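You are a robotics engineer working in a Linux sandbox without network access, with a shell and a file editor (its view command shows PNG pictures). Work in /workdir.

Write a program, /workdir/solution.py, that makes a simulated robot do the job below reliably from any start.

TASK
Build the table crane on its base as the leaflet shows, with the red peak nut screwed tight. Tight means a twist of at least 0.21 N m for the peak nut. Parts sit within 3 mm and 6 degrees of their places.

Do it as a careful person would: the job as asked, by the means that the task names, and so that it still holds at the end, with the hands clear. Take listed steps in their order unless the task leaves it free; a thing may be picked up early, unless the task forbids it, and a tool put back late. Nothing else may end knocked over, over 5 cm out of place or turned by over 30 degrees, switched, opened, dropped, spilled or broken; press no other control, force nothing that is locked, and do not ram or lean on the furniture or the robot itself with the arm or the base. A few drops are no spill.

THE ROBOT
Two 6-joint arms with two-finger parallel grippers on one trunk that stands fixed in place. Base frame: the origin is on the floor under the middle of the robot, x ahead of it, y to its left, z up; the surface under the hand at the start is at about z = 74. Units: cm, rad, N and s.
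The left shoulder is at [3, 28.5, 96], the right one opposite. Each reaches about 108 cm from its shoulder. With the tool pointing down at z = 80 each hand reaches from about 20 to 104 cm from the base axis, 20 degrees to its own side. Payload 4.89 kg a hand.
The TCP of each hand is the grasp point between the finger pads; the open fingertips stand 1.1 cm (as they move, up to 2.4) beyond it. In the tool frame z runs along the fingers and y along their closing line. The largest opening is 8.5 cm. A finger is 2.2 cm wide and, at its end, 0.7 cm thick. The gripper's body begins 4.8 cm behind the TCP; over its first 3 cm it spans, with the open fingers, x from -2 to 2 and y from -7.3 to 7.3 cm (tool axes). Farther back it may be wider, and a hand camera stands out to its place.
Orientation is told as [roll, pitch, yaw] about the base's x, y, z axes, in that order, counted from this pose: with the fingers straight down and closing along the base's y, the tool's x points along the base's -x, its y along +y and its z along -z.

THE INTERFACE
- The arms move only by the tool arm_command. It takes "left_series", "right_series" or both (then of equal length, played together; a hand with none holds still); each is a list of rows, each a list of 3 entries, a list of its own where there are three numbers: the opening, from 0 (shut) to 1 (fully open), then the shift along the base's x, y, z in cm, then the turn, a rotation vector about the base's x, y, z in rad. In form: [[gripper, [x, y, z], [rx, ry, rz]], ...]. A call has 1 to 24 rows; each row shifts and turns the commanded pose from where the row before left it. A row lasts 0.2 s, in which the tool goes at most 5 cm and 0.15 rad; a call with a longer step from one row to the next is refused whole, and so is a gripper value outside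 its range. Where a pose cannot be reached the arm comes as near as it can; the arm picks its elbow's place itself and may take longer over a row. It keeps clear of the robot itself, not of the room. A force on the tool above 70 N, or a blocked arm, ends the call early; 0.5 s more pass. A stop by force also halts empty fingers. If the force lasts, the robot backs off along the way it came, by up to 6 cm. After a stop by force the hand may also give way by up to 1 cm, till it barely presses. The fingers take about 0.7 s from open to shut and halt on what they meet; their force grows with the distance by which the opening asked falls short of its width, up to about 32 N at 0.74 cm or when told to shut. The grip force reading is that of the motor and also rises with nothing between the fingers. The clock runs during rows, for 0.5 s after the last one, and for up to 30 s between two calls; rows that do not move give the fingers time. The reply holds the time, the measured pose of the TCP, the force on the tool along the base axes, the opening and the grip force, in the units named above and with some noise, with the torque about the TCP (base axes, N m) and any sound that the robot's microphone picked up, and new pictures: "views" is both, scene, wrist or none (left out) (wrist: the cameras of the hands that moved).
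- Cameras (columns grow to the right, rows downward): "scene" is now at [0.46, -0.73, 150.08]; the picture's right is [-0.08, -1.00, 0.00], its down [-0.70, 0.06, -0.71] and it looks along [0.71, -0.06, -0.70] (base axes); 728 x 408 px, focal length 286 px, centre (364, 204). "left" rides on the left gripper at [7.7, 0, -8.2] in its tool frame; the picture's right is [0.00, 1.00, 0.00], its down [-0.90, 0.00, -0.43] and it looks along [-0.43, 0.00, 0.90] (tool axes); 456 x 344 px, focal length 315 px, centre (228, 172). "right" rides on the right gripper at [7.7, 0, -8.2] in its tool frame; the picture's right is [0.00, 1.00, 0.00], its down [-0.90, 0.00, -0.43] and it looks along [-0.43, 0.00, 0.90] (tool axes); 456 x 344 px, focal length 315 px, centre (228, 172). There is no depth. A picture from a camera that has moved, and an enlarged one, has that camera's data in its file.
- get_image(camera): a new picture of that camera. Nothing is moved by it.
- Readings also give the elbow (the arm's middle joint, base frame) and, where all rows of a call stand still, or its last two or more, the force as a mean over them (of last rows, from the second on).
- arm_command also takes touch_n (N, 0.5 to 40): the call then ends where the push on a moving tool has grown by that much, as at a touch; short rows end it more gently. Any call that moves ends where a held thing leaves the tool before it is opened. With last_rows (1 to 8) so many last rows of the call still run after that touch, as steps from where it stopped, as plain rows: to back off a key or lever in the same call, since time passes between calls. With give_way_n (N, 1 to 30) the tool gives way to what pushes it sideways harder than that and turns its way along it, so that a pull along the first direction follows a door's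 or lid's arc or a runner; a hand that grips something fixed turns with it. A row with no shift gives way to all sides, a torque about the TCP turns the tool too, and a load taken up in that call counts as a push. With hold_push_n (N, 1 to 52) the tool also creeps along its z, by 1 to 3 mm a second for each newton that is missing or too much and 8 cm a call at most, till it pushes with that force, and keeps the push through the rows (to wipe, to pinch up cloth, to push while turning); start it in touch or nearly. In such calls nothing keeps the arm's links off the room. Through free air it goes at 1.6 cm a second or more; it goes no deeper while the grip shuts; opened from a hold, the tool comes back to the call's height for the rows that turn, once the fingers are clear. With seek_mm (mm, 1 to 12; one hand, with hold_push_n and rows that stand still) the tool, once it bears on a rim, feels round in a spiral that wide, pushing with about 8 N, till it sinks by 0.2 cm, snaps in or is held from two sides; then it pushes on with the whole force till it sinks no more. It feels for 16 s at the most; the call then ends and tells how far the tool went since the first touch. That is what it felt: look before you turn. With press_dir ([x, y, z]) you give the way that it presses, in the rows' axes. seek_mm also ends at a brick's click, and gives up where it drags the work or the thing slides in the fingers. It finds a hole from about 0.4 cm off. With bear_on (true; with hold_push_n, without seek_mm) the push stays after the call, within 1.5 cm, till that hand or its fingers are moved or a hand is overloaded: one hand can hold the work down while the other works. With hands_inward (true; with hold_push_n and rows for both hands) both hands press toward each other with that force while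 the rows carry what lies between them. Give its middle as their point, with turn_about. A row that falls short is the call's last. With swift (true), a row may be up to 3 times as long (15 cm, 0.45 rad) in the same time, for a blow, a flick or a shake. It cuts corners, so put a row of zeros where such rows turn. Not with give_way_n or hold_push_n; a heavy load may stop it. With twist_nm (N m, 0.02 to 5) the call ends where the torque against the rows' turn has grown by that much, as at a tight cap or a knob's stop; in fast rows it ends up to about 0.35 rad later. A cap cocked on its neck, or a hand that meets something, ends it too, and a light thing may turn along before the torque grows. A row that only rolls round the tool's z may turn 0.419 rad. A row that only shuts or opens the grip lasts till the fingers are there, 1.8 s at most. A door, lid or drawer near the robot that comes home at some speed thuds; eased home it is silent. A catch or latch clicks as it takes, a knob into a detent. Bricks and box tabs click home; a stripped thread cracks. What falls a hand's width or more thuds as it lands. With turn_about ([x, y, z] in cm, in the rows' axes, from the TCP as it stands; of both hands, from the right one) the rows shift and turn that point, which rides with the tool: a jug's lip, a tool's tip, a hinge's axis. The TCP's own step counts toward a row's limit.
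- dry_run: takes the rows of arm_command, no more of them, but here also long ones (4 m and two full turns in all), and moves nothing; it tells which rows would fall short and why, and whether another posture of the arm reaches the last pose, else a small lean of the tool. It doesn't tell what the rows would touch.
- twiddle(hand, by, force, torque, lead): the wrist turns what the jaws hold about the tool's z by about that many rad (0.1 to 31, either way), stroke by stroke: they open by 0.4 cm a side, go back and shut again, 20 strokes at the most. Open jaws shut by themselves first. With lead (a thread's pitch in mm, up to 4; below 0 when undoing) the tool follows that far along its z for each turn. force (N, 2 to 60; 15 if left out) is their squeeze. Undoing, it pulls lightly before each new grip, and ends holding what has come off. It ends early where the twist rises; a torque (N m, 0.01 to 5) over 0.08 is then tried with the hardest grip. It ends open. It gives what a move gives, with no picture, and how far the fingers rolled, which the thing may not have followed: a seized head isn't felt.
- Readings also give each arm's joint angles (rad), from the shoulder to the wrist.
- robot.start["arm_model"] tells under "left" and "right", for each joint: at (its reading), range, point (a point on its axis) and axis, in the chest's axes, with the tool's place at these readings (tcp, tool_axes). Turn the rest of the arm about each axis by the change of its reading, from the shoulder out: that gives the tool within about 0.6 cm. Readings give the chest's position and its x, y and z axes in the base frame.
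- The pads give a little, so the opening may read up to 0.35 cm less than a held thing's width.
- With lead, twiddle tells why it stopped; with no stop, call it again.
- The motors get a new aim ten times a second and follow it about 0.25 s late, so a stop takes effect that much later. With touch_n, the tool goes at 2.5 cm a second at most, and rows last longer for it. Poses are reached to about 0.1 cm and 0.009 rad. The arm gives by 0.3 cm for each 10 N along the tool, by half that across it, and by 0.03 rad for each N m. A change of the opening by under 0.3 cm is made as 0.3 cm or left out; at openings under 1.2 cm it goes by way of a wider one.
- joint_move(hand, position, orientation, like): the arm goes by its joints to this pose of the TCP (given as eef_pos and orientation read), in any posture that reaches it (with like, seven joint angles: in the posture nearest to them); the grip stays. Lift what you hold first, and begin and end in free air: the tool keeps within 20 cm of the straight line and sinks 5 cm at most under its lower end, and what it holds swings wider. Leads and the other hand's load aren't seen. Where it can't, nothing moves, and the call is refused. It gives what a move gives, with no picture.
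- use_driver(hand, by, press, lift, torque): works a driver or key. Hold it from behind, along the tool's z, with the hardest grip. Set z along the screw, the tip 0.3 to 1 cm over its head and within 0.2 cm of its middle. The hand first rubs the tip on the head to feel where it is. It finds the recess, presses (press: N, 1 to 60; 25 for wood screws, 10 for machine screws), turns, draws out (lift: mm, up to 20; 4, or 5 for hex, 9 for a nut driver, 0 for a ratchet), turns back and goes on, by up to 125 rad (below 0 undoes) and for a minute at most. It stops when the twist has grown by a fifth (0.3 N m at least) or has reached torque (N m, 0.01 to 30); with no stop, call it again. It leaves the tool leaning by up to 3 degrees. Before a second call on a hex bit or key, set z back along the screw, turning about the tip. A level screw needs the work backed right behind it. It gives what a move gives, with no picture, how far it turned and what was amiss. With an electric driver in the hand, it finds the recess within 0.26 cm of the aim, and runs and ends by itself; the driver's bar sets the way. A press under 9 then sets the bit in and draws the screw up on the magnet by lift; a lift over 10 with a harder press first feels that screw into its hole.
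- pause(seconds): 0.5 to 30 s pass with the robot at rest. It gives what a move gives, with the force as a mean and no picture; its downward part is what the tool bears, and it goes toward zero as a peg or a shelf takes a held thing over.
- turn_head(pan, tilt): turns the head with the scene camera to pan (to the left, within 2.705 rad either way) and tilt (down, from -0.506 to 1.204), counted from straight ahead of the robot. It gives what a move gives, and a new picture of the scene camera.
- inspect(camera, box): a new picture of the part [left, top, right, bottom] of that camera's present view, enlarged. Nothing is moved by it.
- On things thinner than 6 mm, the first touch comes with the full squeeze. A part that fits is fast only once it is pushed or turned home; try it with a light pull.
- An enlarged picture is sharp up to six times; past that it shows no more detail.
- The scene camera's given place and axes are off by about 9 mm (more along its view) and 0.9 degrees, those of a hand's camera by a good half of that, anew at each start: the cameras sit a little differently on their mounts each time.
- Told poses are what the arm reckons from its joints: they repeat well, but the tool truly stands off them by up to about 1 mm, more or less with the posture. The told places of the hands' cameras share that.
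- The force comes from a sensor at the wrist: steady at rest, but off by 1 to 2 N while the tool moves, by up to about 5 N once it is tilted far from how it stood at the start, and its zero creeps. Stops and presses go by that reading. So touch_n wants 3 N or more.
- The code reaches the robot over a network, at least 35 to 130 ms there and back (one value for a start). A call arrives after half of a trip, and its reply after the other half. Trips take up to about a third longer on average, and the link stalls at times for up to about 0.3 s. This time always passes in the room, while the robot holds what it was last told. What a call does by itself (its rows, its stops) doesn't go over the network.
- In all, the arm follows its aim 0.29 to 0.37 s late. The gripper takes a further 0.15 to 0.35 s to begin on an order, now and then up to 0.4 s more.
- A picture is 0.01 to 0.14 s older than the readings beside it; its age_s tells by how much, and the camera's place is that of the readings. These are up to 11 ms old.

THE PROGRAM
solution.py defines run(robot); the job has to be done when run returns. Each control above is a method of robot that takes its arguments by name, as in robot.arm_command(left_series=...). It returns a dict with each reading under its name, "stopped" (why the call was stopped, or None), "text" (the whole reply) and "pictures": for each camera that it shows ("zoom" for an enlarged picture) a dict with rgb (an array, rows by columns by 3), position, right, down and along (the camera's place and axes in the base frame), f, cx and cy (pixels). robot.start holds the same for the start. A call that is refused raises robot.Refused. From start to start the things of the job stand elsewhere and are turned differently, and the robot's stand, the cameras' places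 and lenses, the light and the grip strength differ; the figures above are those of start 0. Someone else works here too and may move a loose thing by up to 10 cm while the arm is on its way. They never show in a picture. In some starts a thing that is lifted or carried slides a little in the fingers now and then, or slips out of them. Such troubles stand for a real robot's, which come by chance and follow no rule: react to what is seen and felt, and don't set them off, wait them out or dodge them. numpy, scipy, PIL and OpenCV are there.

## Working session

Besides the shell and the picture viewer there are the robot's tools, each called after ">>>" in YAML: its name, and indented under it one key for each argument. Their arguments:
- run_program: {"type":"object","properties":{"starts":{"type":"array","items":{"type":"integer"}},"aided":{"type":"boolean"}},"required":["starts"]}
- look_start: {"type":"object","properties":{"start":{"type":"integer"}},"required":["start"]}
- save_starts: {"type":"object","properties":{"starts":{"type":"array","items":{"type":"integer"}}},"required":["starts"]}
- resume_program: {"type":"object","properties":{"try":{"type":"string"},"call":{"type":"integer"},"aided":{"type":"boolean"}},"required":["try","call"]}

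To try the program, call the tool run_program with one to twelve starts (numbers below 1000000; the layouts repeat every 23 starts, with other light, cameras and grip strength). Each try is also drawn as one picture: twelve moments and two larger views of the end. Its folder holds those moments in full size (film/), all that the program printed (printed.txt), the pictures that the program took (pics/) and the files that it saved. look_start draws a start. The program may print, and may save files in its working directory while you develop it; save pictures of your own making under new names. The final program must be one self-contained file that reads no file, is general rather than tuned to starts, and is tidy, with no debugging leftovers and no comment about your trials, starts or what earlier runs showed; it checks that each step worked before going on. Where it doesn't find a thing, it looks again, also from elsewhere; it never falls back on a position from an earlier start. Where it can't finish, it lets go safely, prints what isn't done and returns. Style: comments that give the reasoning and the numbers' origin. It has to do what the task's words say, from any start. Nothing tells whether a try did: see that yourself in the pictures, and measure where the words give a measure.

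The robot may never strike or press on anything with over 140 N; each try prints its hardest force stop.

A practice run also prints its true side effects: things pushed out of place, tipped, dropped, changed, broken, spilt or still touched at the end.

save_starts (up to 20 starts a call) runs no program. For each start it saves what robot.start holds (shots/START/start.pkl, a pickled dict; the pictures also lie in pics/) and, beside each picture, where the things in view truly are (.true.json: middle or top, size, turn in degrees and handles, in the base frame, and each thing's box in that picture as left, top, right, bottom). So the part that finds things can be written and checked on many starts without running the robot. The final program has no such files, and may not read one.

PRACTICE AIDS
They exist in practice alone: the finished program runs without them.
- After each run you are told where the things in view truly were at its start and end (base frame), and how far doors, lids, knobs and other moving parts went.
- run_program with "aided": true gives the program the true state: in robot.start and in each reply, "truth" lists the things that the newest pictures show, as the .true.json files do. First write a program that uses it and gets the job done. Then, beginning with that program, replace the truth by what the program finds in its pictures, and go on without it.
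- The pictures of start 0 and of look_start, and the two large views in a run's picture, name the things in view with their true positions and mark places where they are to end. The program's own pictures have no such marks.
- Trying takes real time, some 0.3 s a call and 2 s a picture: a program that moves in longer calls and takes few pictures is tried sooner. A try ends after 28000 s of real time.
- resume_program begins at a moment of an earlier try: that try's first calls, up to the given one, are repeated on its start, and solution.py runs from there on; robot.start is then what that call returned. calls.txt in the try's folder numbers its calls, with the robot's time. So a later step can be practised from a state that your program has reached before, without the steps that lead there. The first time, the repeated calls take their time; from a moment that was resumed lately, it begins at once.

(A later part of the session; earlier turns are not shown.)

```bash
cd /workdir; cat src/h_search.py
```

```text
# ---------------------------------------------------------------- searching

# How far a fit may shift and turn a part: along x, y and z, then about them.
RESTING = np.array([1, 1, .05, .02, .02, .3])        # on a known floor
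LAID = np.array([1, 1, .03, .006, .006, .3])         # in a known rest on the table
LEANING = np.array([1, 1, 1, .3, .3, .3])
IN_HAND = np.array([.3, .1, .3, .02, .15, .02])      # held; in the tool's axes
SLID = np.array([.005, .1, .3, .005, .003, .005])    # held, and only slid down the pads
GOOD = .5      # a true pose scores 0.6 to 0.95
SURE = .78     # a wrong one doesn't score as much as this
ABSENT = .36   # an empty place scores less than this
# The table as far as the arms reach, in cells of 0.5 cm.
CELLS = np.dstack(np.meshgrid(np.arange(35, 125, .5), np.arange(-80, 80, .5), indexing='ij'))


@functools.lru_cache(None)
def leanings(shape):
    """A part's rests, and poses like them for directions 25 degrees apart that may point down."""
    k = np.arange(66) + .5
    z, angle = 1 - k / 33, k * math.pi * (3 - math.sqrt(5))
    poses = list(shape.rests)
    for down in np.c_[np.sqrt(1 - z ** 2) * np.cos(angle), np.sqrt(1 - z ** 2) * np.sin(angle), z]:
        # Symmetry makes many of them one, and nothing stands on end that is as long as the jib.
        known = -(np.array(poses)[:, None] @ shape.alike)[..., 2, :3]
        if (known @ down).max() < math.cos(15 * DEG) and ((shape.corners - shape.middle) @ down).max() < 6:
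            poses.append(shape.lowered(down))
    return np.array(poses)


def at_height(cells, z):
    return np.dstack([cells, np.full(cells.shape[:2], z)])


def stencils(shape, outlines, size, band):
    """For each colour of a part: where a picture should show it, and a band round that where it shouldn't."""
    colours = list(dict.fromkeys(['any'] + [colour for _, colour in shape.pieces]))
    label = np.zeros(size[::-1], np.uint8)
    for (_, colour), pixels in zip(shape.pieces, outlines):
        fill(label, pixels, colours.index(colour) + 1)
    for number, colour in enumerate(colours[1:], 2):
        inside = label == number
        near = cv2.dilate(inside.view(np.uint8), np.ones((2 * band + 1,) * 2, np.uint8)) > 0
        yield colour, inside, near & ~inside & (label != 1)


def judge(shape, T, sights, expected=False):
    """How well the views bear out a part at T (0 to 1), and how many whole views of it that rests on.

    Its edges have to show, and its colour has to stand out from what is round it.  A part that is expected there,
    in the hand or on the crane, often has its like behind it, so it only has to show its colour.
    """
    sums, edges, seen = {}, np.zeros(2), 0.
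    for sight in sights:
        view = sight.view
        marks = Marks(sight, shape, T).match(.1)
        if marks.shown < .1:
            continue
        seen += marks.shown
        edges += marks.lengths @ (marks.strength * ramp(np.abs(marks.offsets), 2, 1)), marks.lengths.sum()
        outlines = [view.project(apply(T, corners))[0] for corners, _ in shape.pieces]
        depth = view.project(apply(T, shape.middle[None]))[1][0]
        band = max(2, round(.35 * view.f / max(depth, 5)))
        low, high = np.clip([np.vstack(outlines).min(0) - band, np.vstack(outlines).max(0) + band + 2], 0, view.size).astype(int)
        pixels = np.dstack(np.meshgrid(np.arange(low[0], high[0]), np.arange(low[1], high[1])))
        for colour, *areas in stencils(shape, [o - low for o in outlines], high - low, band):
            likeness, shown = sight.evidence(colour, pixels, depth - .5)
            if expected:
                likeness, shown = sample(view.colours[colour], pixels) * areas[0], sample(sight.front, pixels) > depth - .5
            sums[colour] = sums.get(colour, 0) + np.array([[likeness[a & shown].sum(), (a & shown).sum()] for a in areas])
    contrasts = [np.subtract(*(s[:, 0] / (s[:, 1] + 1))) for s in sums.values() if s[0, 1] > 15]
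    if not contrasts:
        return 0., 0.
    return math.sqrt(max(np.mean(contrasts), 0) * edges[0] / (edges[1] + 1)), seen


def slid_poses(shape, T, sight, count=5):
    """Poses to which a held part may have slid from T, by a sweep over all that the pads allow: those with most edges in place."""
    view, axes = sight.view, sight.view.tool[:3, :3]
    du, dv = (cv2.Sobel(view.image, -1, k, 1 - k, scale=1 / 8) for k in (1, 0))
    # For 8 directions: where an edge runs across that direction, widened to half a step of the sweep.
    maps = [ramp(np.linalg.norm(math.cos(a) * du + math.sin(a) * dv, axis=2), .02, .07) for a in np.arange(8) * math.pi / 8]
    maps = np.vstack([cv2.GaussianBlur(cv2.dilate(m, np.ones((3, 3))), (0, 0), 1.5) for m in maps])
    shifts = grid(np.arange(-1, 1.01, .1), (0,), np.arange(-.8, 1.51, .1))
    pivot, found = apply(view.tool, [[0, 0, 1.5]])[0], []
    for angle in np.arange(-42, 43, 3) * DEG:
        turned = nudged(T, np.array([0, 0, 0, 0, angle, 0]), pivot, axes)
        marks = Marks(sight, shape, turned)
        if len(marks.points):
            pixels = np.clip(view.project(apply(turned, marks.points) + (shifts @ axes.T)[:, None])[0], 0, view.size - 1)
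            pixels[..., 1] += np.round(np.arctan2(*marks.normals.T[::-1]) * 8 / math.pi) % 8 * view.size[1]
            scores = sample(maps, pixels) @ marks.lengths / marks.lengths.sum()
            found.append((scores.max(), shifted(turned, axes @ shifts[scores.argmax()])))
    return [T for _, T in sorted(found, key=first)[-count:]]


def find_in_hand(shape, T, sights):
    """The score and pose of a held part that was at T, from views with one tool pose.

    They leave its distance in doubt by 0.15 cm, which is worse than the grip was known.  So the part is taken to have
    stayed, or to have slid straight down, unless another pose scores clearly better.
    """
    axes = sights[0].view.tool[:3, :3]
    level = unit(np.cross(axes[:, 1], UP))
    plumb = np.c_[level, axes[:, 1], np.cross(level, axes[:, 1])]
    found = [(.025 * down, fit(shape, shifted(T, -down * UP), sights, SLID, (.2, .12, .08), plumb)) for down in (0, .3, .6, .9)]
    for start in [T] + slid_poses(shape, T, sights[0]):
        P = fit(shape, start, sights, IN_HAND, (.25, .15, .08), axes)
        found.append((.07 + .03 * apart(P, T)[0] + .15 * apart(P, T)[1], P))
    scores = [judge(shape, P, sights, True)[0] for _, P in found]
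    k = np.argmax([score - handicap for score, (handicap, _) in zip(scores, found)])
    return scores[k], found[k][1]


def find_leaning(shape, T, sights):
    """The best score and pose for a part that leans on the rim of its seat at T."""
    starts = [shifted(T @ pose(R=turn(angle * axis)), .3 * UP) for angle in (-.4, -.2, .2, .4) for axis in np.eye(3)[:2]]
    poses = [fit(shape, start, sights, LEANING / 3) for start in starts]
    return max(((judge(shape, P, sights, True)[0], P) for P in poses), key=first)


class Gauge:
    """Tells how far the crane's top has given way at the next place since a first view.

    Pressed beside the tower's axis, the deck and all on it tip as one on the edge of the last mast.
    """

    def __init__(self, world, view):
        self.world, self.parts = world, world.crane[JIB - 1:]
        self.top, self.point = joined(self.parts, world.place[:3, 3]), world.place[:3, 3]
        arm = (self.point - self.parts[0].pose[:3, 3]) * [1, 1, 0]
        self.outward, self.lever = unit(arm), length(arm) - 2.2
        self.start = np.eye(4)
        self.clarity, self.start = self.find(self.sight(view), 0, [.1, .1, .05, .01, .01, .02])

    def sight(self, view):
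        return Sight(view, self.world.others(*self.parts))

    def find(self, sight, angle, doubt):
        """The share of the top's edges that are in place, and its pose, fitted from a start that is tipped by an angle."""
        T = turned_about(self.start, self.parts[0].pose[:3, 3] + 2.2 * self.outward, turn(angle * np.cross(UP, self.outward)))
        found = []
        for reaches in ((.2, .12, .08), (.4, .2, .12, .08))[:1 + (angle == 0)]:
            P = fit(self.top, T, [sight], doubt, reaches)
            marks = Marks(sight, self.top, P).match(.1)
            found.append((marks.lengths @ (marks.strength * ramp(np.abs(marks.offsets), 1.5, .5)) / (marks.lengths.sum() + 1), P))
        return max(found, key=first)

    def read(self, view):
        """The shift of the place, or None if the top isn't found again."""
        sight = self.sight(view)
        # A fit draws the edges in from 0.1 cm.  The nut's peak is 8 cm from the pivot.
        angles = np.arange(13) * .09 / max(self.lever, 8)
        clarity, T = max((self.find(sight, angle, [.1, .1, .02, .004, .004, .02]) for angle in angles), key=first)
        note('gauge', self.clarity, clarity, (apply(T, [self.point]) - apply(self.start, [self.point]))[0] @ np.c_[self.outward, np.cross(UP, self.outward), UP])
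        return (apply(T, [self.point]) - apply(self.start, [self.point]))[0] if clarity > .65 * self.clarity else None


def joined(parts, middle):
    """Several things as one shape in the base frame, with all that a fit needs."""
    whole = Shape('top', 1, 'any')
    for part in parts:
        T, edges = part.pose, part.shape.edges
        whole.edges.append(np.c_[apply(T, edges[:, :3]), (edges[:, 3:12].reshape(-1, 3) @ T[:3, :3].T).reshape(-1, 9), edges[:, 12:]])
        whole.hulls += [(planes @ inverse(T), apply(T, corners), colour) for planes, corners, colour in part.shape.hulls]
    whole.edges, whole.middle = np.vstack(whole.edges), middle
    return whole


def vote(sights, colour, z):
    """For each cell at height z: its mean likeness to a colour over the views that show it."""
    total, count = 0, 0
    for sight in sights:
        likeness, shown = sight.evidence(colour, *sight.view.project(at_height(CELLS, z)))
        total, count = total + likeness * shown, count + shown
    return (total / np.maximum(count, 1)).astype(np.float32)


def table_top(sights, z):
    """The cells that the views show to be on the table: those within the outline of its green."""
    green = cv2.erode((vote(sights, 'table', z) > .6).view(np.uint8), np.ones((5, 5), np.uint8))
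    top = np.zeros_like(green)
    if green.any():
        cv2.fillConvexPoly(top, cv2.convexHull(cv2.findNonZero(green)), 1)
    return top > 0


def patches(shape, sights, floor, area):
    """Middles of the patches of a part's colour that no known thing explains, the strongest first."""
    width = min(.25 * shape.radius, 1.5)
    votes = vote(sights, shape.colour, floor + 1.2) * area
    # Taking off a wider mean leaves little of a patch that is far larger than the part.
    votes = cv2.GaussianBlur(votes, (0, 0), width / .5) - cv2.GaussianBlur(votes, (0, 0), (width + shape.radius) / .5)
    while votes.max() > .27:
        peak = CELLS[np.unravel_index(votes.argmax(), votes.shape)]
        near = np.linalg.norm(CELLS - peak, axis=2) < shape.radius
        # The mean of the joined cells is nearer to the part's middle than the peak is.
        labels = cv2.connectedComponents(((votes > .4 * votes.max()) & near).view(np.uint8))[1]
        joined = labels == labels.flat[votes.argmax()]
        yield CELLS[joined].mean(0)
        votes[joined | (np.linalg.norm(CELLS - peak, axis=2) < 3 * width)] = 0


def rough_poses(shape, sights, spot, floor, rests, count):
    """Tries a part at every yaw and place round a spot, against views redrawn as seen from above.  Gives the best poses."""
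    scale, z = np.clip(22 / shape.radius, 3, 8), floor + 1.2
    span = 2 * math.pi / shape.turns if len(rests) == 1 and lean(rests[0]) < .1 else 2 * math.pi
    yaws = np.linspace(0, span, math.ceil(span / min(.7 / shape.radius, .2)), endpoint=False)
    poses = lying(shape, np.array(rests)[:, None], yaws, np.r_[spot, floor]).reshape(-1, 4, 4)
    play = int(max(.6 * shape.radius, 1.5) * scale)
    scores = np.zeros((len(poses), 2 * play + 1, 2 * play + 1), np.float32)
    for sight in sights:
        eye, most = sight.view.camera[:3, 3], 1.5 * shape.radius + 3
        outlines = []
        for corners, _ in shape.pieces:
            rays = apply(poses, corners) - eye
            outlines.append(scale * np.clip(eye[:2] + rays[..., :2] * (z - eye[2]) / np.minimum(rays[..., 2:], -1) - spot, -most, most))
        half = int(max(np.abs(o).max() for o in outlines)) + 4
        steps = np.arange(-half - play, half + play + 1) / scale
        pixels, depth = sight.view.project(at_height(spot + np.dstack(np.meshgrid(steps, steps)), z))
        windows = {}
        for k in range(len(poses)):
            for colour, inside, band in stencils(shape, [o[k] + half for o in outlines], (2 * half + 1,) * 2, 3):
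                if colour not in windows:
                    likeness, shown = sight.evidence(colour, pixels, depth)
                    windows[colour] = (likeness - .5) * shown
                weights = inside / (inside.sum() + 20) - band / (band.sum() + 20)
                scores[k] += cv2.matchTemplate(windows[colour], weights.astype(np.float32), cv2.TM_CCORR)
    best = scores.max((1, 2)).reshape(len(rests), -1)
    peaks = np.flatnonzero((best >= np.roll(best, 1, 1)) & (best >= np.roll(best, -1, 1)) & (best > max(.7 * best.max(), 0)))
    found = []
    for k in peaks[np.argsort(-best.flat[peaks])]:
        row, column = np.unravel_index(scores[k].argmax(), scores[k].shape)
        T = shifted(poses[k], np.array([column - play, row - play, 0]) / scale)
        if len(found) < count and all(apart(shape.likest(T, other), other)[1] > .25 for other in found):
            found.append(T)
    return found


def best_sights(sights, point, count=3):
    """The views that show a point freely, steeply and from near."""
    merits = []
    for sight in sights:
        pixels, depth = sight.view.project(point + grid((-2, 0, 2), (-2, 0, 2), (0,))[None])
        steep = unit(sight.view.camera[:3, 3] - point)[2]
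        shown = (sample(sight.front, pixels, cv2.INTER_NEAREST) > depth - 1).mean()
        merits.append(shown ** 2 * steep / math.sqrt(depth.mean()) * (steep > .45) * (shown > .3) * (depth.min() > 9))
    return [sights[i] for i in np.argsort(merits)[::-1][:count] if merits[i] > 0]


def merit(shape, T, sights):
    """The score of a pose; less where under half of the part is in view."""
    score, seen = judge(shape, T, sights)
    return score * min(seen / .5, 1)


def search(shape, sights, floor, area):
    """For each patch of a part's colour within an area: the score and best pose for the part lying there as it usually does."""
    for spot in itertools.islice(patches(shape, sights, floor, area), 10):
        chosen = best_sights(sights, np.r_[spot, floor + 1.2])
        poses = [fit(shape, T, chosen, RESTING) for T in rough_poses(shape, chosen, spot, floor, shape.rests[:1], 4)] if chosen else []
        if poses:
            yield max(((merit(shape, T, chosen), T) for T in poses), key=first)


def search_tumbled(shape, sights, spot, floor, unlikely):
    """The score and best pose for a part that may lie any way at a spot.  unlikely(T) is taken off each pose's score."""
    chosen = best_sights(sights, np.r_[spot, floor + 1.2], 4)
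    if not chosen:
        return 0, None

    def refined(T):
        T = fit(shape, T, chosen, LEANING, (.4, .25, .15, .1))
        return merit(shape, T, chosen) - unlikely(T), T

    # The rough poses may be 15 degrees off.  The outline of the colour draws them in from farther than the edges would.
    reaches = np.array([1, .7, .5, .3]) * min(.3 * shape.radius + .4, 2.5)
    starts = [fit(shape, T, chosen, LEANING, reaches, by_colour=True) for T in rough_poses(shape, chosen, spot, floor, leanings(shape), 8)]
    score, T = max(map(refined, starts + rough_poses(shape, chosen, spot, floor, shape.rests, 3)), key=first, default=(0, None))
    if T is None:
        return 0, None
    return max([(score, T)] + [refined(T @ other) for other in shape.lookalikes[1:]], key=first)


def find_leaflet(sights, z):
    """The pose of the leaflet's foot, or None: the nearest straight edge of white that is far longer than any grey part."""
    paper = (vote(sights, 'paper', z) > .5).view(np.uint8)
    starts = CELLS[1:][paper[1:] > paper[:-1]]
    lines = []
    for angle in np.arange(-30, 31) * DEG:
        depth = starts @ [math.cos(angle), math.sin(angle)]
        lines += [starts[np.abs(depth - d) < .6] for d in np.unique((2 * depth).round()) / 2]
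    lines = [points for points in lines if len(np.unique(points[:, 1])) > 44]
    if not lines:
        return None
    nearest = min(points[:, 0].mean() for points in lines)
    points = max((points for points in lines if points[:, 0].mean() < nearest + 1.5), key=len)
    slope, offset = np.polyfit(points[:, 1], points[:, 0], 1)
    y = np.percentile(points[:, 1], [5, 95]).mean()
    return pose([offset + slope * y - .25, y, z], turn(-math.atan(slope) * UP) @ turn([0, 16 * DEG, 0]))
```

```bash
cd /workdir; cat src/i_watch.py
```

```text
# ------------------------------------------------------- moving and watching

# Tool poses for a survey by the left hand, as (x, y, z, inward tilt); the right hand's are their mirror images.
# From 33 cm up each picture covers 55 x 40 cm of the table, and together they cover all that the hands reach.
SURVEY = [(64, 36, 34, 12 * DEG), (80, 36, 32, 0), (76, 6, 32, 0), (64, 6, 34, 12 * DEG)]


class Watcher:
    """Moves the hands, one at a time, and keeps the picture of the world up to date."""

    def __init__(self, world, hands):
        self.world, self.hands = world, hands
        self.active = hands[0]

    def go(self, hand, T, gap=None, lift=0.):
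        """Moves a hand to T on a free way, which begins straight up by lift.  The other hand goes to its rest first."""
        for other in self.hands:
            if other is not hand and apart(other.tool, other.rest)[0] > 3:
                self.travel(other, other.rest)
        # The fingers open on the way, if they have room for that from its start.
        if gap and self.world.hand_room(hand.arm, hand.tool[None], gap, self.world.things)[0] > .5:
            hand.opening = gap / FULL_GAP
        self.travel(hand, T, lift)
        if gap and hand.opening != gap / FULL_GAP:
            hand.set_gap(gap)

    def travel(self, hand, T, lift=0.):
        world, things, load = self.world, self.world.others(hand.holds), hand.load
        # A part that is taken off a pin or out of a hole has to come up all the way first.
        while hand.holds and 0 < lift < 6 and world.room(apply(shifted(hand.tool, lift * UP), load[:, :3])[None], load[:, 3], things)[0] < 0:
            lift += 1
        start = shifted(hand.tool, lift * UP) if hand.holds else backed(hand.tool, lift)
        legs = find_way(world, hand.arm, start, T, max(hand.gap, hand.opening * FULL_GAP), things, load)
        if legs is None:
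            raise Trouble('the %s hand has no free way' % hand.side)
        self.active = hand
        stopped = hand.follow([line(hand.tool, start)] * (lift > 0) + legs)
        if stopped or apart(hand.tool, T)[0] > 1:
            raise Trouble('the %s hand was held up on its way: %s' % (hand.side, stopped))

    def outlooks(self, hand, point, distance):
        """The free tool poses from which a hand's camera sees a point at a distance."""
        world, arm = self.world, hand.arm
        leans = [(0, 0)] + list(itertools.product(np.array([15, 30, 45]) * DEG, np.arange(8) * 45 * DEG))
        leans = [(math.sin(t) * math.cos(a), math.sin(t) * math.sin(a), -math.cos(t)) for t, a in leans]
        z, rolls = np.repeat(leans, 13, 0), np.tile(np.linspace(-2.7, 2.7, 13), len(leans))
        tools = arm.tools(point - 10 * z, z, rolls)
        # A little above the picture's middle the fingers hide nothing.
        tools[:, :3, 3] = point - tools[:, :3, :3] @ apply(hand.mount, distance * unit([[0, -.08, 1]]))[0]
        tools = tools[(arm.spare(tools) > 1) & (tools[:, 2, 3] > world.table + LOOSE_HEIGHT + 4)]
        return tools[world.hand_room(arm, tools, FULL_GAP, world.things) > 2] if len(tools) else tools

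    def look_at(self, hand, point, distance, *stances):
        """Views of a point from a distance.  Each stance is a wrist roll and an outward tilt; the hand comes as near to it as it can."""
        tools, views = self.outlooks(hand, point, distance), []
        for roll, tilt in stances if len(tools) else ():
            wanted = math.sin(tilt) * unit((point - hand.arm.root) * [1, 1, 0]) - math.cos(tilt) * UP
            wanted = hand.arm.tools(point[None], wanted[None], np.array([roll]))[0]
            self.go(hand, min(tools, key=lambda T: apart(T, wanted)[1]), FULL_GAP)
            views.append(hand.look())
        return views

    def look_along(self, hand, point, axis):
        """A close view of a point within about 45 degrees of a level axis, with as small a turn of the hand as will do."""
        tools = self.outlooks(hand, point, 20)
        if not len(tools):
            return []
        self.go(hand, max(tools, key=lambda T: min(abs(unit((T @ hand.mount)[:3, 3] - point) @ axis), .7) - .15 * apart(T, hand.tool)[1]), FULL_GAP)
        return [hand.look()]

    def backdrop(self, hand):
        """A tool pose near the present one, from which the least is seen behind the held part."""
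        world, things = self.world, self.world.others(hand.holds)
        tools = shifted(hand.tool, grid((0, -8, 8), (0, -8, 8), (4, 9)))
        tools = tools[(hand.arm.spare(tools) > LEAST_SPARE) & (tools[:, 0, 3] >= min(hand.tool[0, 3], world.spots[:, 0].min()))
                      & (world.hand_room(hand.arm, tools, hand.gap, things, hand.load) > WAY_ROOM)]
        # The line of sight past the part, which widens as the part's outline does.
        far = np.arange(1.3, 4, .1)
        behind = CAMERA + np.outer(far, apply(inverse(hand.grip), hand.holds.shape.middle[None])[0] - CAMERA)
        return max(tools, key=lambda T: world.room(apply(T, behind)[None], 1.5 * far, things, -99)[0] - .1 * apart(T, hand.tool)[0],
                   default=shifted(hand.tool, LIFT * UP))

    def survey(self, hand, yaw=0.):
        """Views of a hand's half of the table."""
        views = []
        for x, y, z, tilt in SURVEY:
            at = [x, y if hand.side == 'left' else -y, self.world.table + z]
            T = pose(at, turn([0, tilt, 0]) @ turn(yaw * UP) @ FINGERS_DOWN)
            if self.world.hand_room(hand.arm, T[None], FULL_GAP, self.world.things)[0] > 2:
                self.go(hand, T, FULL_GAP)
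                views.append(hand.look())
        return views

    def vantage(self, hand, T, gap, thing, point, heights):
        """A tool pose near T, raised by one of the heights, from which a thing's edges round a point show well."""
        world = self.world
        shifts = grid((-6, -3, 0, 3, 6), (-6, -3, 0, 3, 6), heights)
        shifts = shifts[np.argsort(np.linalg.norm(shifts - heights[0] * UP, axis=1), kind='stable')]
        tools = shifted(T, shifts)
        tools = tools[hand.arm.spare(tools) > LEAST_SPARE]
        if len(tools):
            tools = tools[world.hand_room(hand.arm, tools, gap, world.others(hand.holds), hand.load) > .8]
        best, most = shifted(T, min(heights[0], LIFT) * UP), -1
        for rank, tool in enumerate(tools[:25]):
            held = [Thing(hand.holds.shape, tool @ inverse(hand.grip))] if hand.holds else []
            marks = Marks(Sight(View(hand, tool, gap), world.others(thing, hand.holds) + held), thing.shape, thing.pose)
            hidden = held and world.blocks_view(tool[None], world.others(hand.holds))[0]
            # Edges count by their length and nearness to the point, and have to run both ways in the picture.
            weights = marks.lengths / (1 + (np.linalg.norm(apply(thing.pose, marks.points) - point, axis=1) / 5) ** 4)
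            merit = min(np.linalg.eigvalsh(marks.normals.T * weights @ marks.normals)[0] / 90, 1) - .015 * rank - .5 * bool(hidden)
            if merit > most:
                best, most = tool, merit
            if most > .985 - .015 * rank:
                break
        return best

    def sights(self, views, *apart_from):
        return [Sight(view, self.world.others(*apart_from)) for view in views]

    def nearer_first(self, point):
        """The hands in the order in which they are asked to look at a point.  Changing hands takes time."""
        return sorted(self.hands, key=lambda hand: length(hand.arm.root - point) - 25 * (hand is self.active))

    def get_bearings(self, yaw):
        """Surveys the table with the hands turned by yaw, calibrates the cameras on the base and finds the parts."""
        world = self.world
        world.things = []
        views = [view for hand in self.hands for view in self.survey(hand, yaw)]
        self.place_leaflet(views)
        for view in views[::-1]:
            self.locate('base', [view], GOOD + .1)
        if not world.all('base'):
            raise Trouble('the base is nowhere to be seen')
        base = world.all('base')[0]
        seen_at = {hand: self.calibrate(hand, base, views) for hand in self.hands[::-1]}
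        one, other = seen_at.values()
        if apart(one, other)[0] > .7:
            raise Changed('the hands see the base at different places')
        # Each arm's told poses are off by about 1 mm; the mean of the two is taken as true.
        base.pose = pose((one + other)[:3, 3] / 2, one[:3, :3])
        world.table = base.pose[2, 3]
        for hand in self.hands:
            hand.offset = base.pose[:3, 3] - seen_at[hand][:3, 3]
            hand.tool = shifted(hand.tool, hand.offset)
        for view in views:
            view.tool = shifted(view.tool, view.hand.offset)
        # Only the stripe tells the front from the back, and a single view may have had it hidden.
        sights = self.sights(views, base)
        base.pose = max((base.pose, base.pose @ spin(math.pi)), key=lambda T: judge(base.shape, T, sights)[0])
        world.crane = [base]
        self.place_leaflet(views)
        for name in self.missing() + ['stand']:
            self.locate(name, views, GOOD + .1)
        # Parts are set down at least 8 cm from the table's edge.
        inner = cv2.erode(table_top(self.sights(views), world.table).view(np.uint8), np.ones((33, 33), np.uint8))
        world.spots = CELLS[::4, ::4][(inner[::4, ::4] > 0) & (np.abs(CELLS[::4, ::4] - [70, 0]) < [21, 45]).all(2)]

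    def place_leaflet(self, views):
        world = self.world
        T = find_leaflet([Sight(view, []) for view in views], world.table)
        if T is not None:
            world.things = world.others(*world.all('leaflet')) + [Thing(world.kit['leaflet'], T)]

    def calibrate(self, hand, base, views):
        """Finds how a camera truly sits on its hand, from new views of the base.  Gives the base's pose as this hand sees it."""
        told, start, sights, poses = hand.mount, upright(base.pose), [], []
        near = np.linalg.norm(CELLS - base.middle[:2], axis=2) < 9
        # Rolled and tilted views tell the camera's shift from its turn, and both from the table's height.
        for distance, *stance in ((30, 0, 0), (24, 1.5, 0), (24, 0, .6), (24, -1.5, 0), (34, .8, .3), (34, -.8, .3)):
            for view in self.look_at(hand, base.middle, distance, stance) if len(sights) < 4 else ():
                views.append(view)
                sight = Sight(view, [])
                score, T = max(search(base.shape, [sight], start[2, 3], near), key=first, default=(0, None))
                if score > GOOD:
                    T = min(T, T @ spin(math.pi), key=lambda T: apart(T, start)[1])
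                    sights.append(sight)
                    poses.append(fit(base.shape, T, [sight], [1, 1, 1, .02, .02, .1]))

        def adopt(y):
            hand.mount = told @ pose(y[:3], turn(y[3:6]))
            return nudged(start, np.r_[y[6:9], 0, 0, y[9]], start[:3, 3])

        def misses(y):
            T = adopt(y)
            return np.concatenate([m.misses(T) for m in marks])

        if len(sights) >= 3:
            # The mount is told to within about 0.5 cm and 0.5 degrees.
            x, doubt = np.zeros(10), np.array([.7, .7, .7, .015, .015, .015, 2, 2, 1, .1])
            # First each view's edges are matched by its own fit, then by the one that all share.
            for blurs in ((20, 4, 1), (.6,), (.6,), (.6,)):
                marks = [Marks(sight, base.shape, T).match(.12) for sight, T in zip(sights, poses)]
                for blur in blurs:
                    for m in marks:
                        m.blur = blur
                    x = settle(misses, np.concatenate([m.weights for m in marks]) * blur ** 2, x, doubt)
                poses = [adopt(x)] * len(sights)
            scores = [max(judge(base.shape, T, [sight])[0] for T in (poses[0], poses[0] @ spin(math.pi))) for sight in sights]
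            note('calibrated', hand.side, x, scores)
            if sum(score > GOOD + .1 for score in scores) >= 3:
                return poses[0]
        hand.mount = told
        raise Trouble("the %s hand's views of the base do not agree" % hand.side)

    def refit(self, thing, views):
        """Brings a loose thing's pose up to date.  Gives whether the views show it there, or None if they don't show enough."""
        shape, sights = thing.shape, self.sights(views, thing)
        if judge(shape, thing.pose, sights)[1] < .3:
            return None
        doubt, found = LAID if thing.resting else LEANING / 8, []
        # A fair score may still come from a pose that is 0.5 cm off, so short of a high one the search is widened.
        for reaches, by_colour in (((), False), ((1, .7, .5), False), ((1.5, 1, .5), True)):
            T = fit(shape, fit(shape, thing.pose, sights, doubt, reaches, by_colour=by_colour), sights, doubt, (.3, .15, .1))
            found.append((judge(shape, T, sights, not thing.resting)[0] - .03 * len(found), T))
            note('refit', shape.name, found[-1][0], apart(T, thing.pose))
            if found[-1][0] > SURE:
                break
        score, T = max(found, key=first)
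        if score > GOOD + .05:
            self.world.shift(thing, T)
        return score > GOOD + .05

    def check_built(self, part, sights, turns=(0,)):
        """Brings the pose of a part of the crane up to date.  Gives whether the views show it there, or None if they leave it open."""
        world, name = self.world, part.shape.name
        level = world.foreseen(pose(world.table * UP))[world.crane.index(part)].pose[2, 3]
        # A seated part's height is known, and only the jib may hang a little askew.
        start = part.pose if name in ('jib', 'nut') else upright(part.pose, level)
        tilt = {'base': .002, 'jib': .02}.get(name, .006)
        doubt, found = [.5, .5, .1 if name == 'nut' else .03, tilt, tilt, .1], []
        # A narrow search may lock on a neighbouring edge; a wide one has to do clearly better to count.
        for angle, reaches in itertools.product(turns, ((.3, .15, .1), (1, .6, .3, .15, .1))):
            T = fit(part.shape, start @ spin(angle), sights, doubt, reaches)
            score, seen = judge(part.shape, T, sights, True)
            found.append((score - .04 * bool(found), score, seen, T))
        _, score, seen, T = max(found, key=first)
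        change = inverse(part.pose) @ T
        note('built', name, score, seen, change[:3, 3], turn_vector(change[:3, :3]) / DEG)
        if score < GOOD or seen < .2:
            return False if score < ABSENT and seen > .4 else None
        # Only base and jib are long enough to tell the poses of what is on them.
        if name in ('base', 'jib'):
            world.shift(part, T)
        part.pose = T
        return True

    def audit(self):
        """Looks at the crane; in doubt, from more sides.  A part that isn't in its place, and all after it, no longer count as built."""
        world, base, views = self.world, self.world.crane[0], []
        top = world.crane[:JIB + 1][-1]
        for stances in (((.5, .25), (-.5, .25)), ((1.8, .1), (-1.8, .1))):
            point = np.r_[base.middle[:2], top.middle[2]]
            views += self.look_at(self.nearer_first(point)[0], point, 30, *stances)
            if not self.check_built(base, self.sights(views, base)):
                self.find_base()
            # The lower slabs are hidden under the upper ones.  The tower's joints let the jib turn by 4 degrees.
            there = {part: number < min(3, len(world.crane) - 2)
                     or self.check_built(part, self.sights(views, part), (0, -.06, .06) if number == JIB else (0,))
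                     for number, part in enumerate(world.crane[1:], 1)}
            for step, part in list(zip(STEPS, world.crane[1:]))[::-1]:
                if there[part]:
                    there[world.crane[step.on]] = True
            if there.get(top, True) and False not in there.values():
                return
        for step, part in zip(STEPS, world.crane[1:]):
            if there.get(world.crane[step.on]) is False:
                there[part] = False
        gone = [part for part in world.crane if there.get(part) is False]
        if gone:
            world.crane, world.things = world.crane[:world.crane.index(gone[0])], world.others(*gone)
            raise Changed('the %s is no longer in its place' % gone[0].shape.name)

    def find_base(self):
        """Looks for the base round where it was; it stands loose, so it may have been moved with all that is on it."""
        world, base = self.world, self.world.crane[0]
        views = self.look_at(self.nearer_first(base.middle)[0], base.middle, 42, (0, 0), (1.3, 0), (-1.3, 0))
        if self.check_built(base, self.sights(views, base)):
            return
        start, near = base.pose, np.linalg.norm(CELLS - base.middle[:2], axis=2) < 18
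        found = []
        for _, T in search(base.shape, self.sights(views, *world.crane), world.table, near):
            for P in (T, T @ spin(math.pi)):
                world.shift(base, upright(P, world.table))
                found.append((judge(base.shape, base.pose, self.sights(views, base), True)[0], base.pose))
        score, T = max(found, key=first, default=(0, None))
        world.shift(base, T if score > GOOD else start)
        if not self.check_built(base, self.sights(views, base)):
            raise Stuck('the base is nowhere to be seen')

    def strike_missing(self, views, *apart_from):
        """Forgets the loose things that the views should show and don't.  Gives whether there were any."""
        world, gone = self.world, []
        for thing in world.loose():
            if thing not in apart_from and any(view.frames(thing.middle) for view in views):
                score, seen = judge(thing.shape, thing.pose, self.sights(views, thing))
                if seen > .7 and score < GOOD and not self.refit(thing, views):
                    note('gone', thing.shape.name, thing.middle, score, seen)
                    gone.append(thing)
        world.things = world.others(*gone)
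        return bool(gone)

    def missing(self):
        return [name for name in self.world.kit if name != 'stand' and len(self.world.all(name)) < COUNTS[name]]

    def open_table(self, sights):
        """The cells of the table top that aren't behind the leaflet."""
        world = self.world
        area = table_top(sights, world.table)
        for leaflet in world.all('leaflet'):
            area &= np.abs(apply(inverse(leaflet.pose), at_height(CELLS, world.table)) - [20, 0, 0])[..., :2].max(2) > 20
        return area

    def locate(self, name, views, least):
        """Adds the parts of a kind that the views show, with at least that score, lying as they usually do."""
        world, shape = self.world, self.world.kit[name]
        while len(world.all(name)) < COUNTS[name]:
            sights, best = self.sights(views), (least, None)
            for score, T in search(shape, sights, world.table, self.open_table(sights)):
                if world.part_room(Thing(shape, T), world.things) > -.45:
                    best = max(best, (score, T), key=first)
                if best[0] > max(least, SURE):
                    break
            if best[1] is None:
                break
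            # The table's height isn't known until the base has been measured.
            world.things.append(world.lay(shape, best[1]) if world.crane else Thing(shape, best[1]))
            note('found', name, best[0], world.things[-1].middle, lean(best[1]) / DEG, world.things[-1].resting)

    def floors(self):
        """Heights on the crane at which a fallen part may have come to rest, each with its cells."""
        for part in self.world.crane[1:JIB + 1]:
            covered = any(length((other.middle - part.middle)[:2]) < 1 and other.shape is part.shape and other.middle[2] > part.middle[2]
                          for other in self.world.crane)
            if not covered:
                top = max(part.shape.prisms, key=lambda prism: prism[3] * prism[4])
                yield part.pose[2, 3] + top[2] + top[5], np.linalg.norm(CELLS[..., None, :] - part.balls[0][0, ::3, :2], axis=3).min(2) < 2

    def unlikely(self, shape, T):
        """What speaks against a loose part at T: it reaches into something, or nothing holds it up."""
        world, thing = self.world, self.world.lay(shape, T)
        # Holes and sockets aren't modelled, so a part in or over its place may seem to reach into the crane.
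        at_place = world.step and world.step.name == shape.name and length((T - world.place)[:2, 3]) < 1.5
        room = world.part_room(thing, world.things)
        sunk = max(world.table - thing.bottom - .25, -room - .35 - at_place, 0)
        return min(.4 * sunk, .4) + (0 if thing.resting else .02 + min(.2 * max(room - .5, 0), .2))

    def guesses(self, shape, views, point):
        """Scores and poses for a missing part at the patches of its colour, those near a point first."""
        world, sights = self.world, self.sights(views)
        unlikely = functools.partial(self.unlikely, shape)
        spots = [(spot, floor) for floor, cells in [(world.table, self.open_table(sights))] + list(self.floors())
                 for spot in itertools.islice(patches(shape, sights, floor, cells), 4)]
        for spot, floor in sorted(spots, key=lambda pair: length(pair[0] - point[:2]))[:5]:
            yield search_tumbled(shape, sights, spot, floor, unlikely)
        # It may also have fallen into its place, or part of the way.
        if world.step and world.step.name == shape.name and length(point[:2] - world.place[:2, 3]) < 8:
            for height in np.arange(0, world.step.depth, .7):
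                T = fit(shape, shifted(world.place, height * UP), sights, LEANING / 3)
                score, seen = judge(shape, T, sights, True)
                yield score * min(seen, 1) - .1 * (shape.name == 'slab'), T

    def track_down(self, shape, views, point, doubts):
        """Looks for a part that may lie any way.  Unless the views leave no doubt, the hand goes for a closer look.

        doubts: the scores and things for which even that wasn't clear.  Gives whether the part was found.
        """
        world, best = self.world, (ABSENT, None)
        for score, T in self.guesses(shape, views, point):
            if score > best[0] and all(length(t.middle - Thing(shape, T).middle) > 2 for _, t in doubts if t.shape is shape):
                best = (score, T)
            if best[0] > SURE:
                break
        score, T = best
        if T is None:
            return False
        thing = world.lay(shape, T)
        note('guess', shape.name, score, thing.middle, lean(T) / DEG, thing.resting)
        if score < SURE or not thing.resting:
            world.things.append(thing)
            near = self.look_at(self.nearer_first(thing.middle)[0], thing.middle, 18 + shape.radius, (0, .3), (2, .2), (-2, .2))
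            # What it fell on may have been pushed.
            self.strike_missing(near, thing)
            world.things.remove(thing)
            sights, unlikely = self.sights(near), functools.partial(self.unlikely, shape)
            T = fit(shape, T, sights, LEANING)
            score, T = max((judge(shape, T, sights, True)[0] - .05 - unlikely(T), T),
                           search_tumbled(shape, sights, thing.middle[:2], thing.middle[2] - 1.2, unlikely), key=first)
            thing = world.lay(shape, T)
            views += near
        note('tracked', shape.name, score, thing.middle, lean(T) / DEG, thing.resting)
        if score > GOOD + .1:
            world.things.append(thing)
        else:
            doubts.append((score, thing))
        return score > GOOD + .1

    def look_round(self, point):
        """Looks what has changed round a point; while parts are missing, from more sides and all over the table."""
        world, views, doubts, hands = self.world, [], [], self.nearer_first(point)
        under = np.r_[point[:2], world.table + 1]

        def rounds():
            place = world.place[:3, 3] if world.step else world.crane[JIB].middle
            over_place = point[2] > place[2] > world.table + 5 and length(point - place) < 12
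            yield (self.look_at(hands[0], place, 24, (.8, .2), (-.8, .2)) if over_place else []) \
                + self.look_at(hands[0], under, 36, (0, 0), (1.6, 0))
            yield self.look_at(hands[0], under, 40, (-1.6, 0), (0, .5))
            for hand in hands:
                yield self.survey(hand)
            for hand in hands[::-1]:
                yield self.look_at(hand, world.crane[0].middle, 30, (-1.6, 0), (1.6, 0), (2.7, 0)) + self.look_at(hand, place, 24, (0, .3))

        for more in rounds():
            views += more
            self.strike_missing(views)
            for name in self.missing():
                while name in self.missing() and self.track_down(world.kit[name], views, point, doubts):
                    pass
            if not self.missing():
                return
        for score, thing in sorted(doubts, key=first, reverse=True):
            if score > ABSENT and thing.shape.name in self.missing():
                thing.vague = True
                world.things.append(thing)
```

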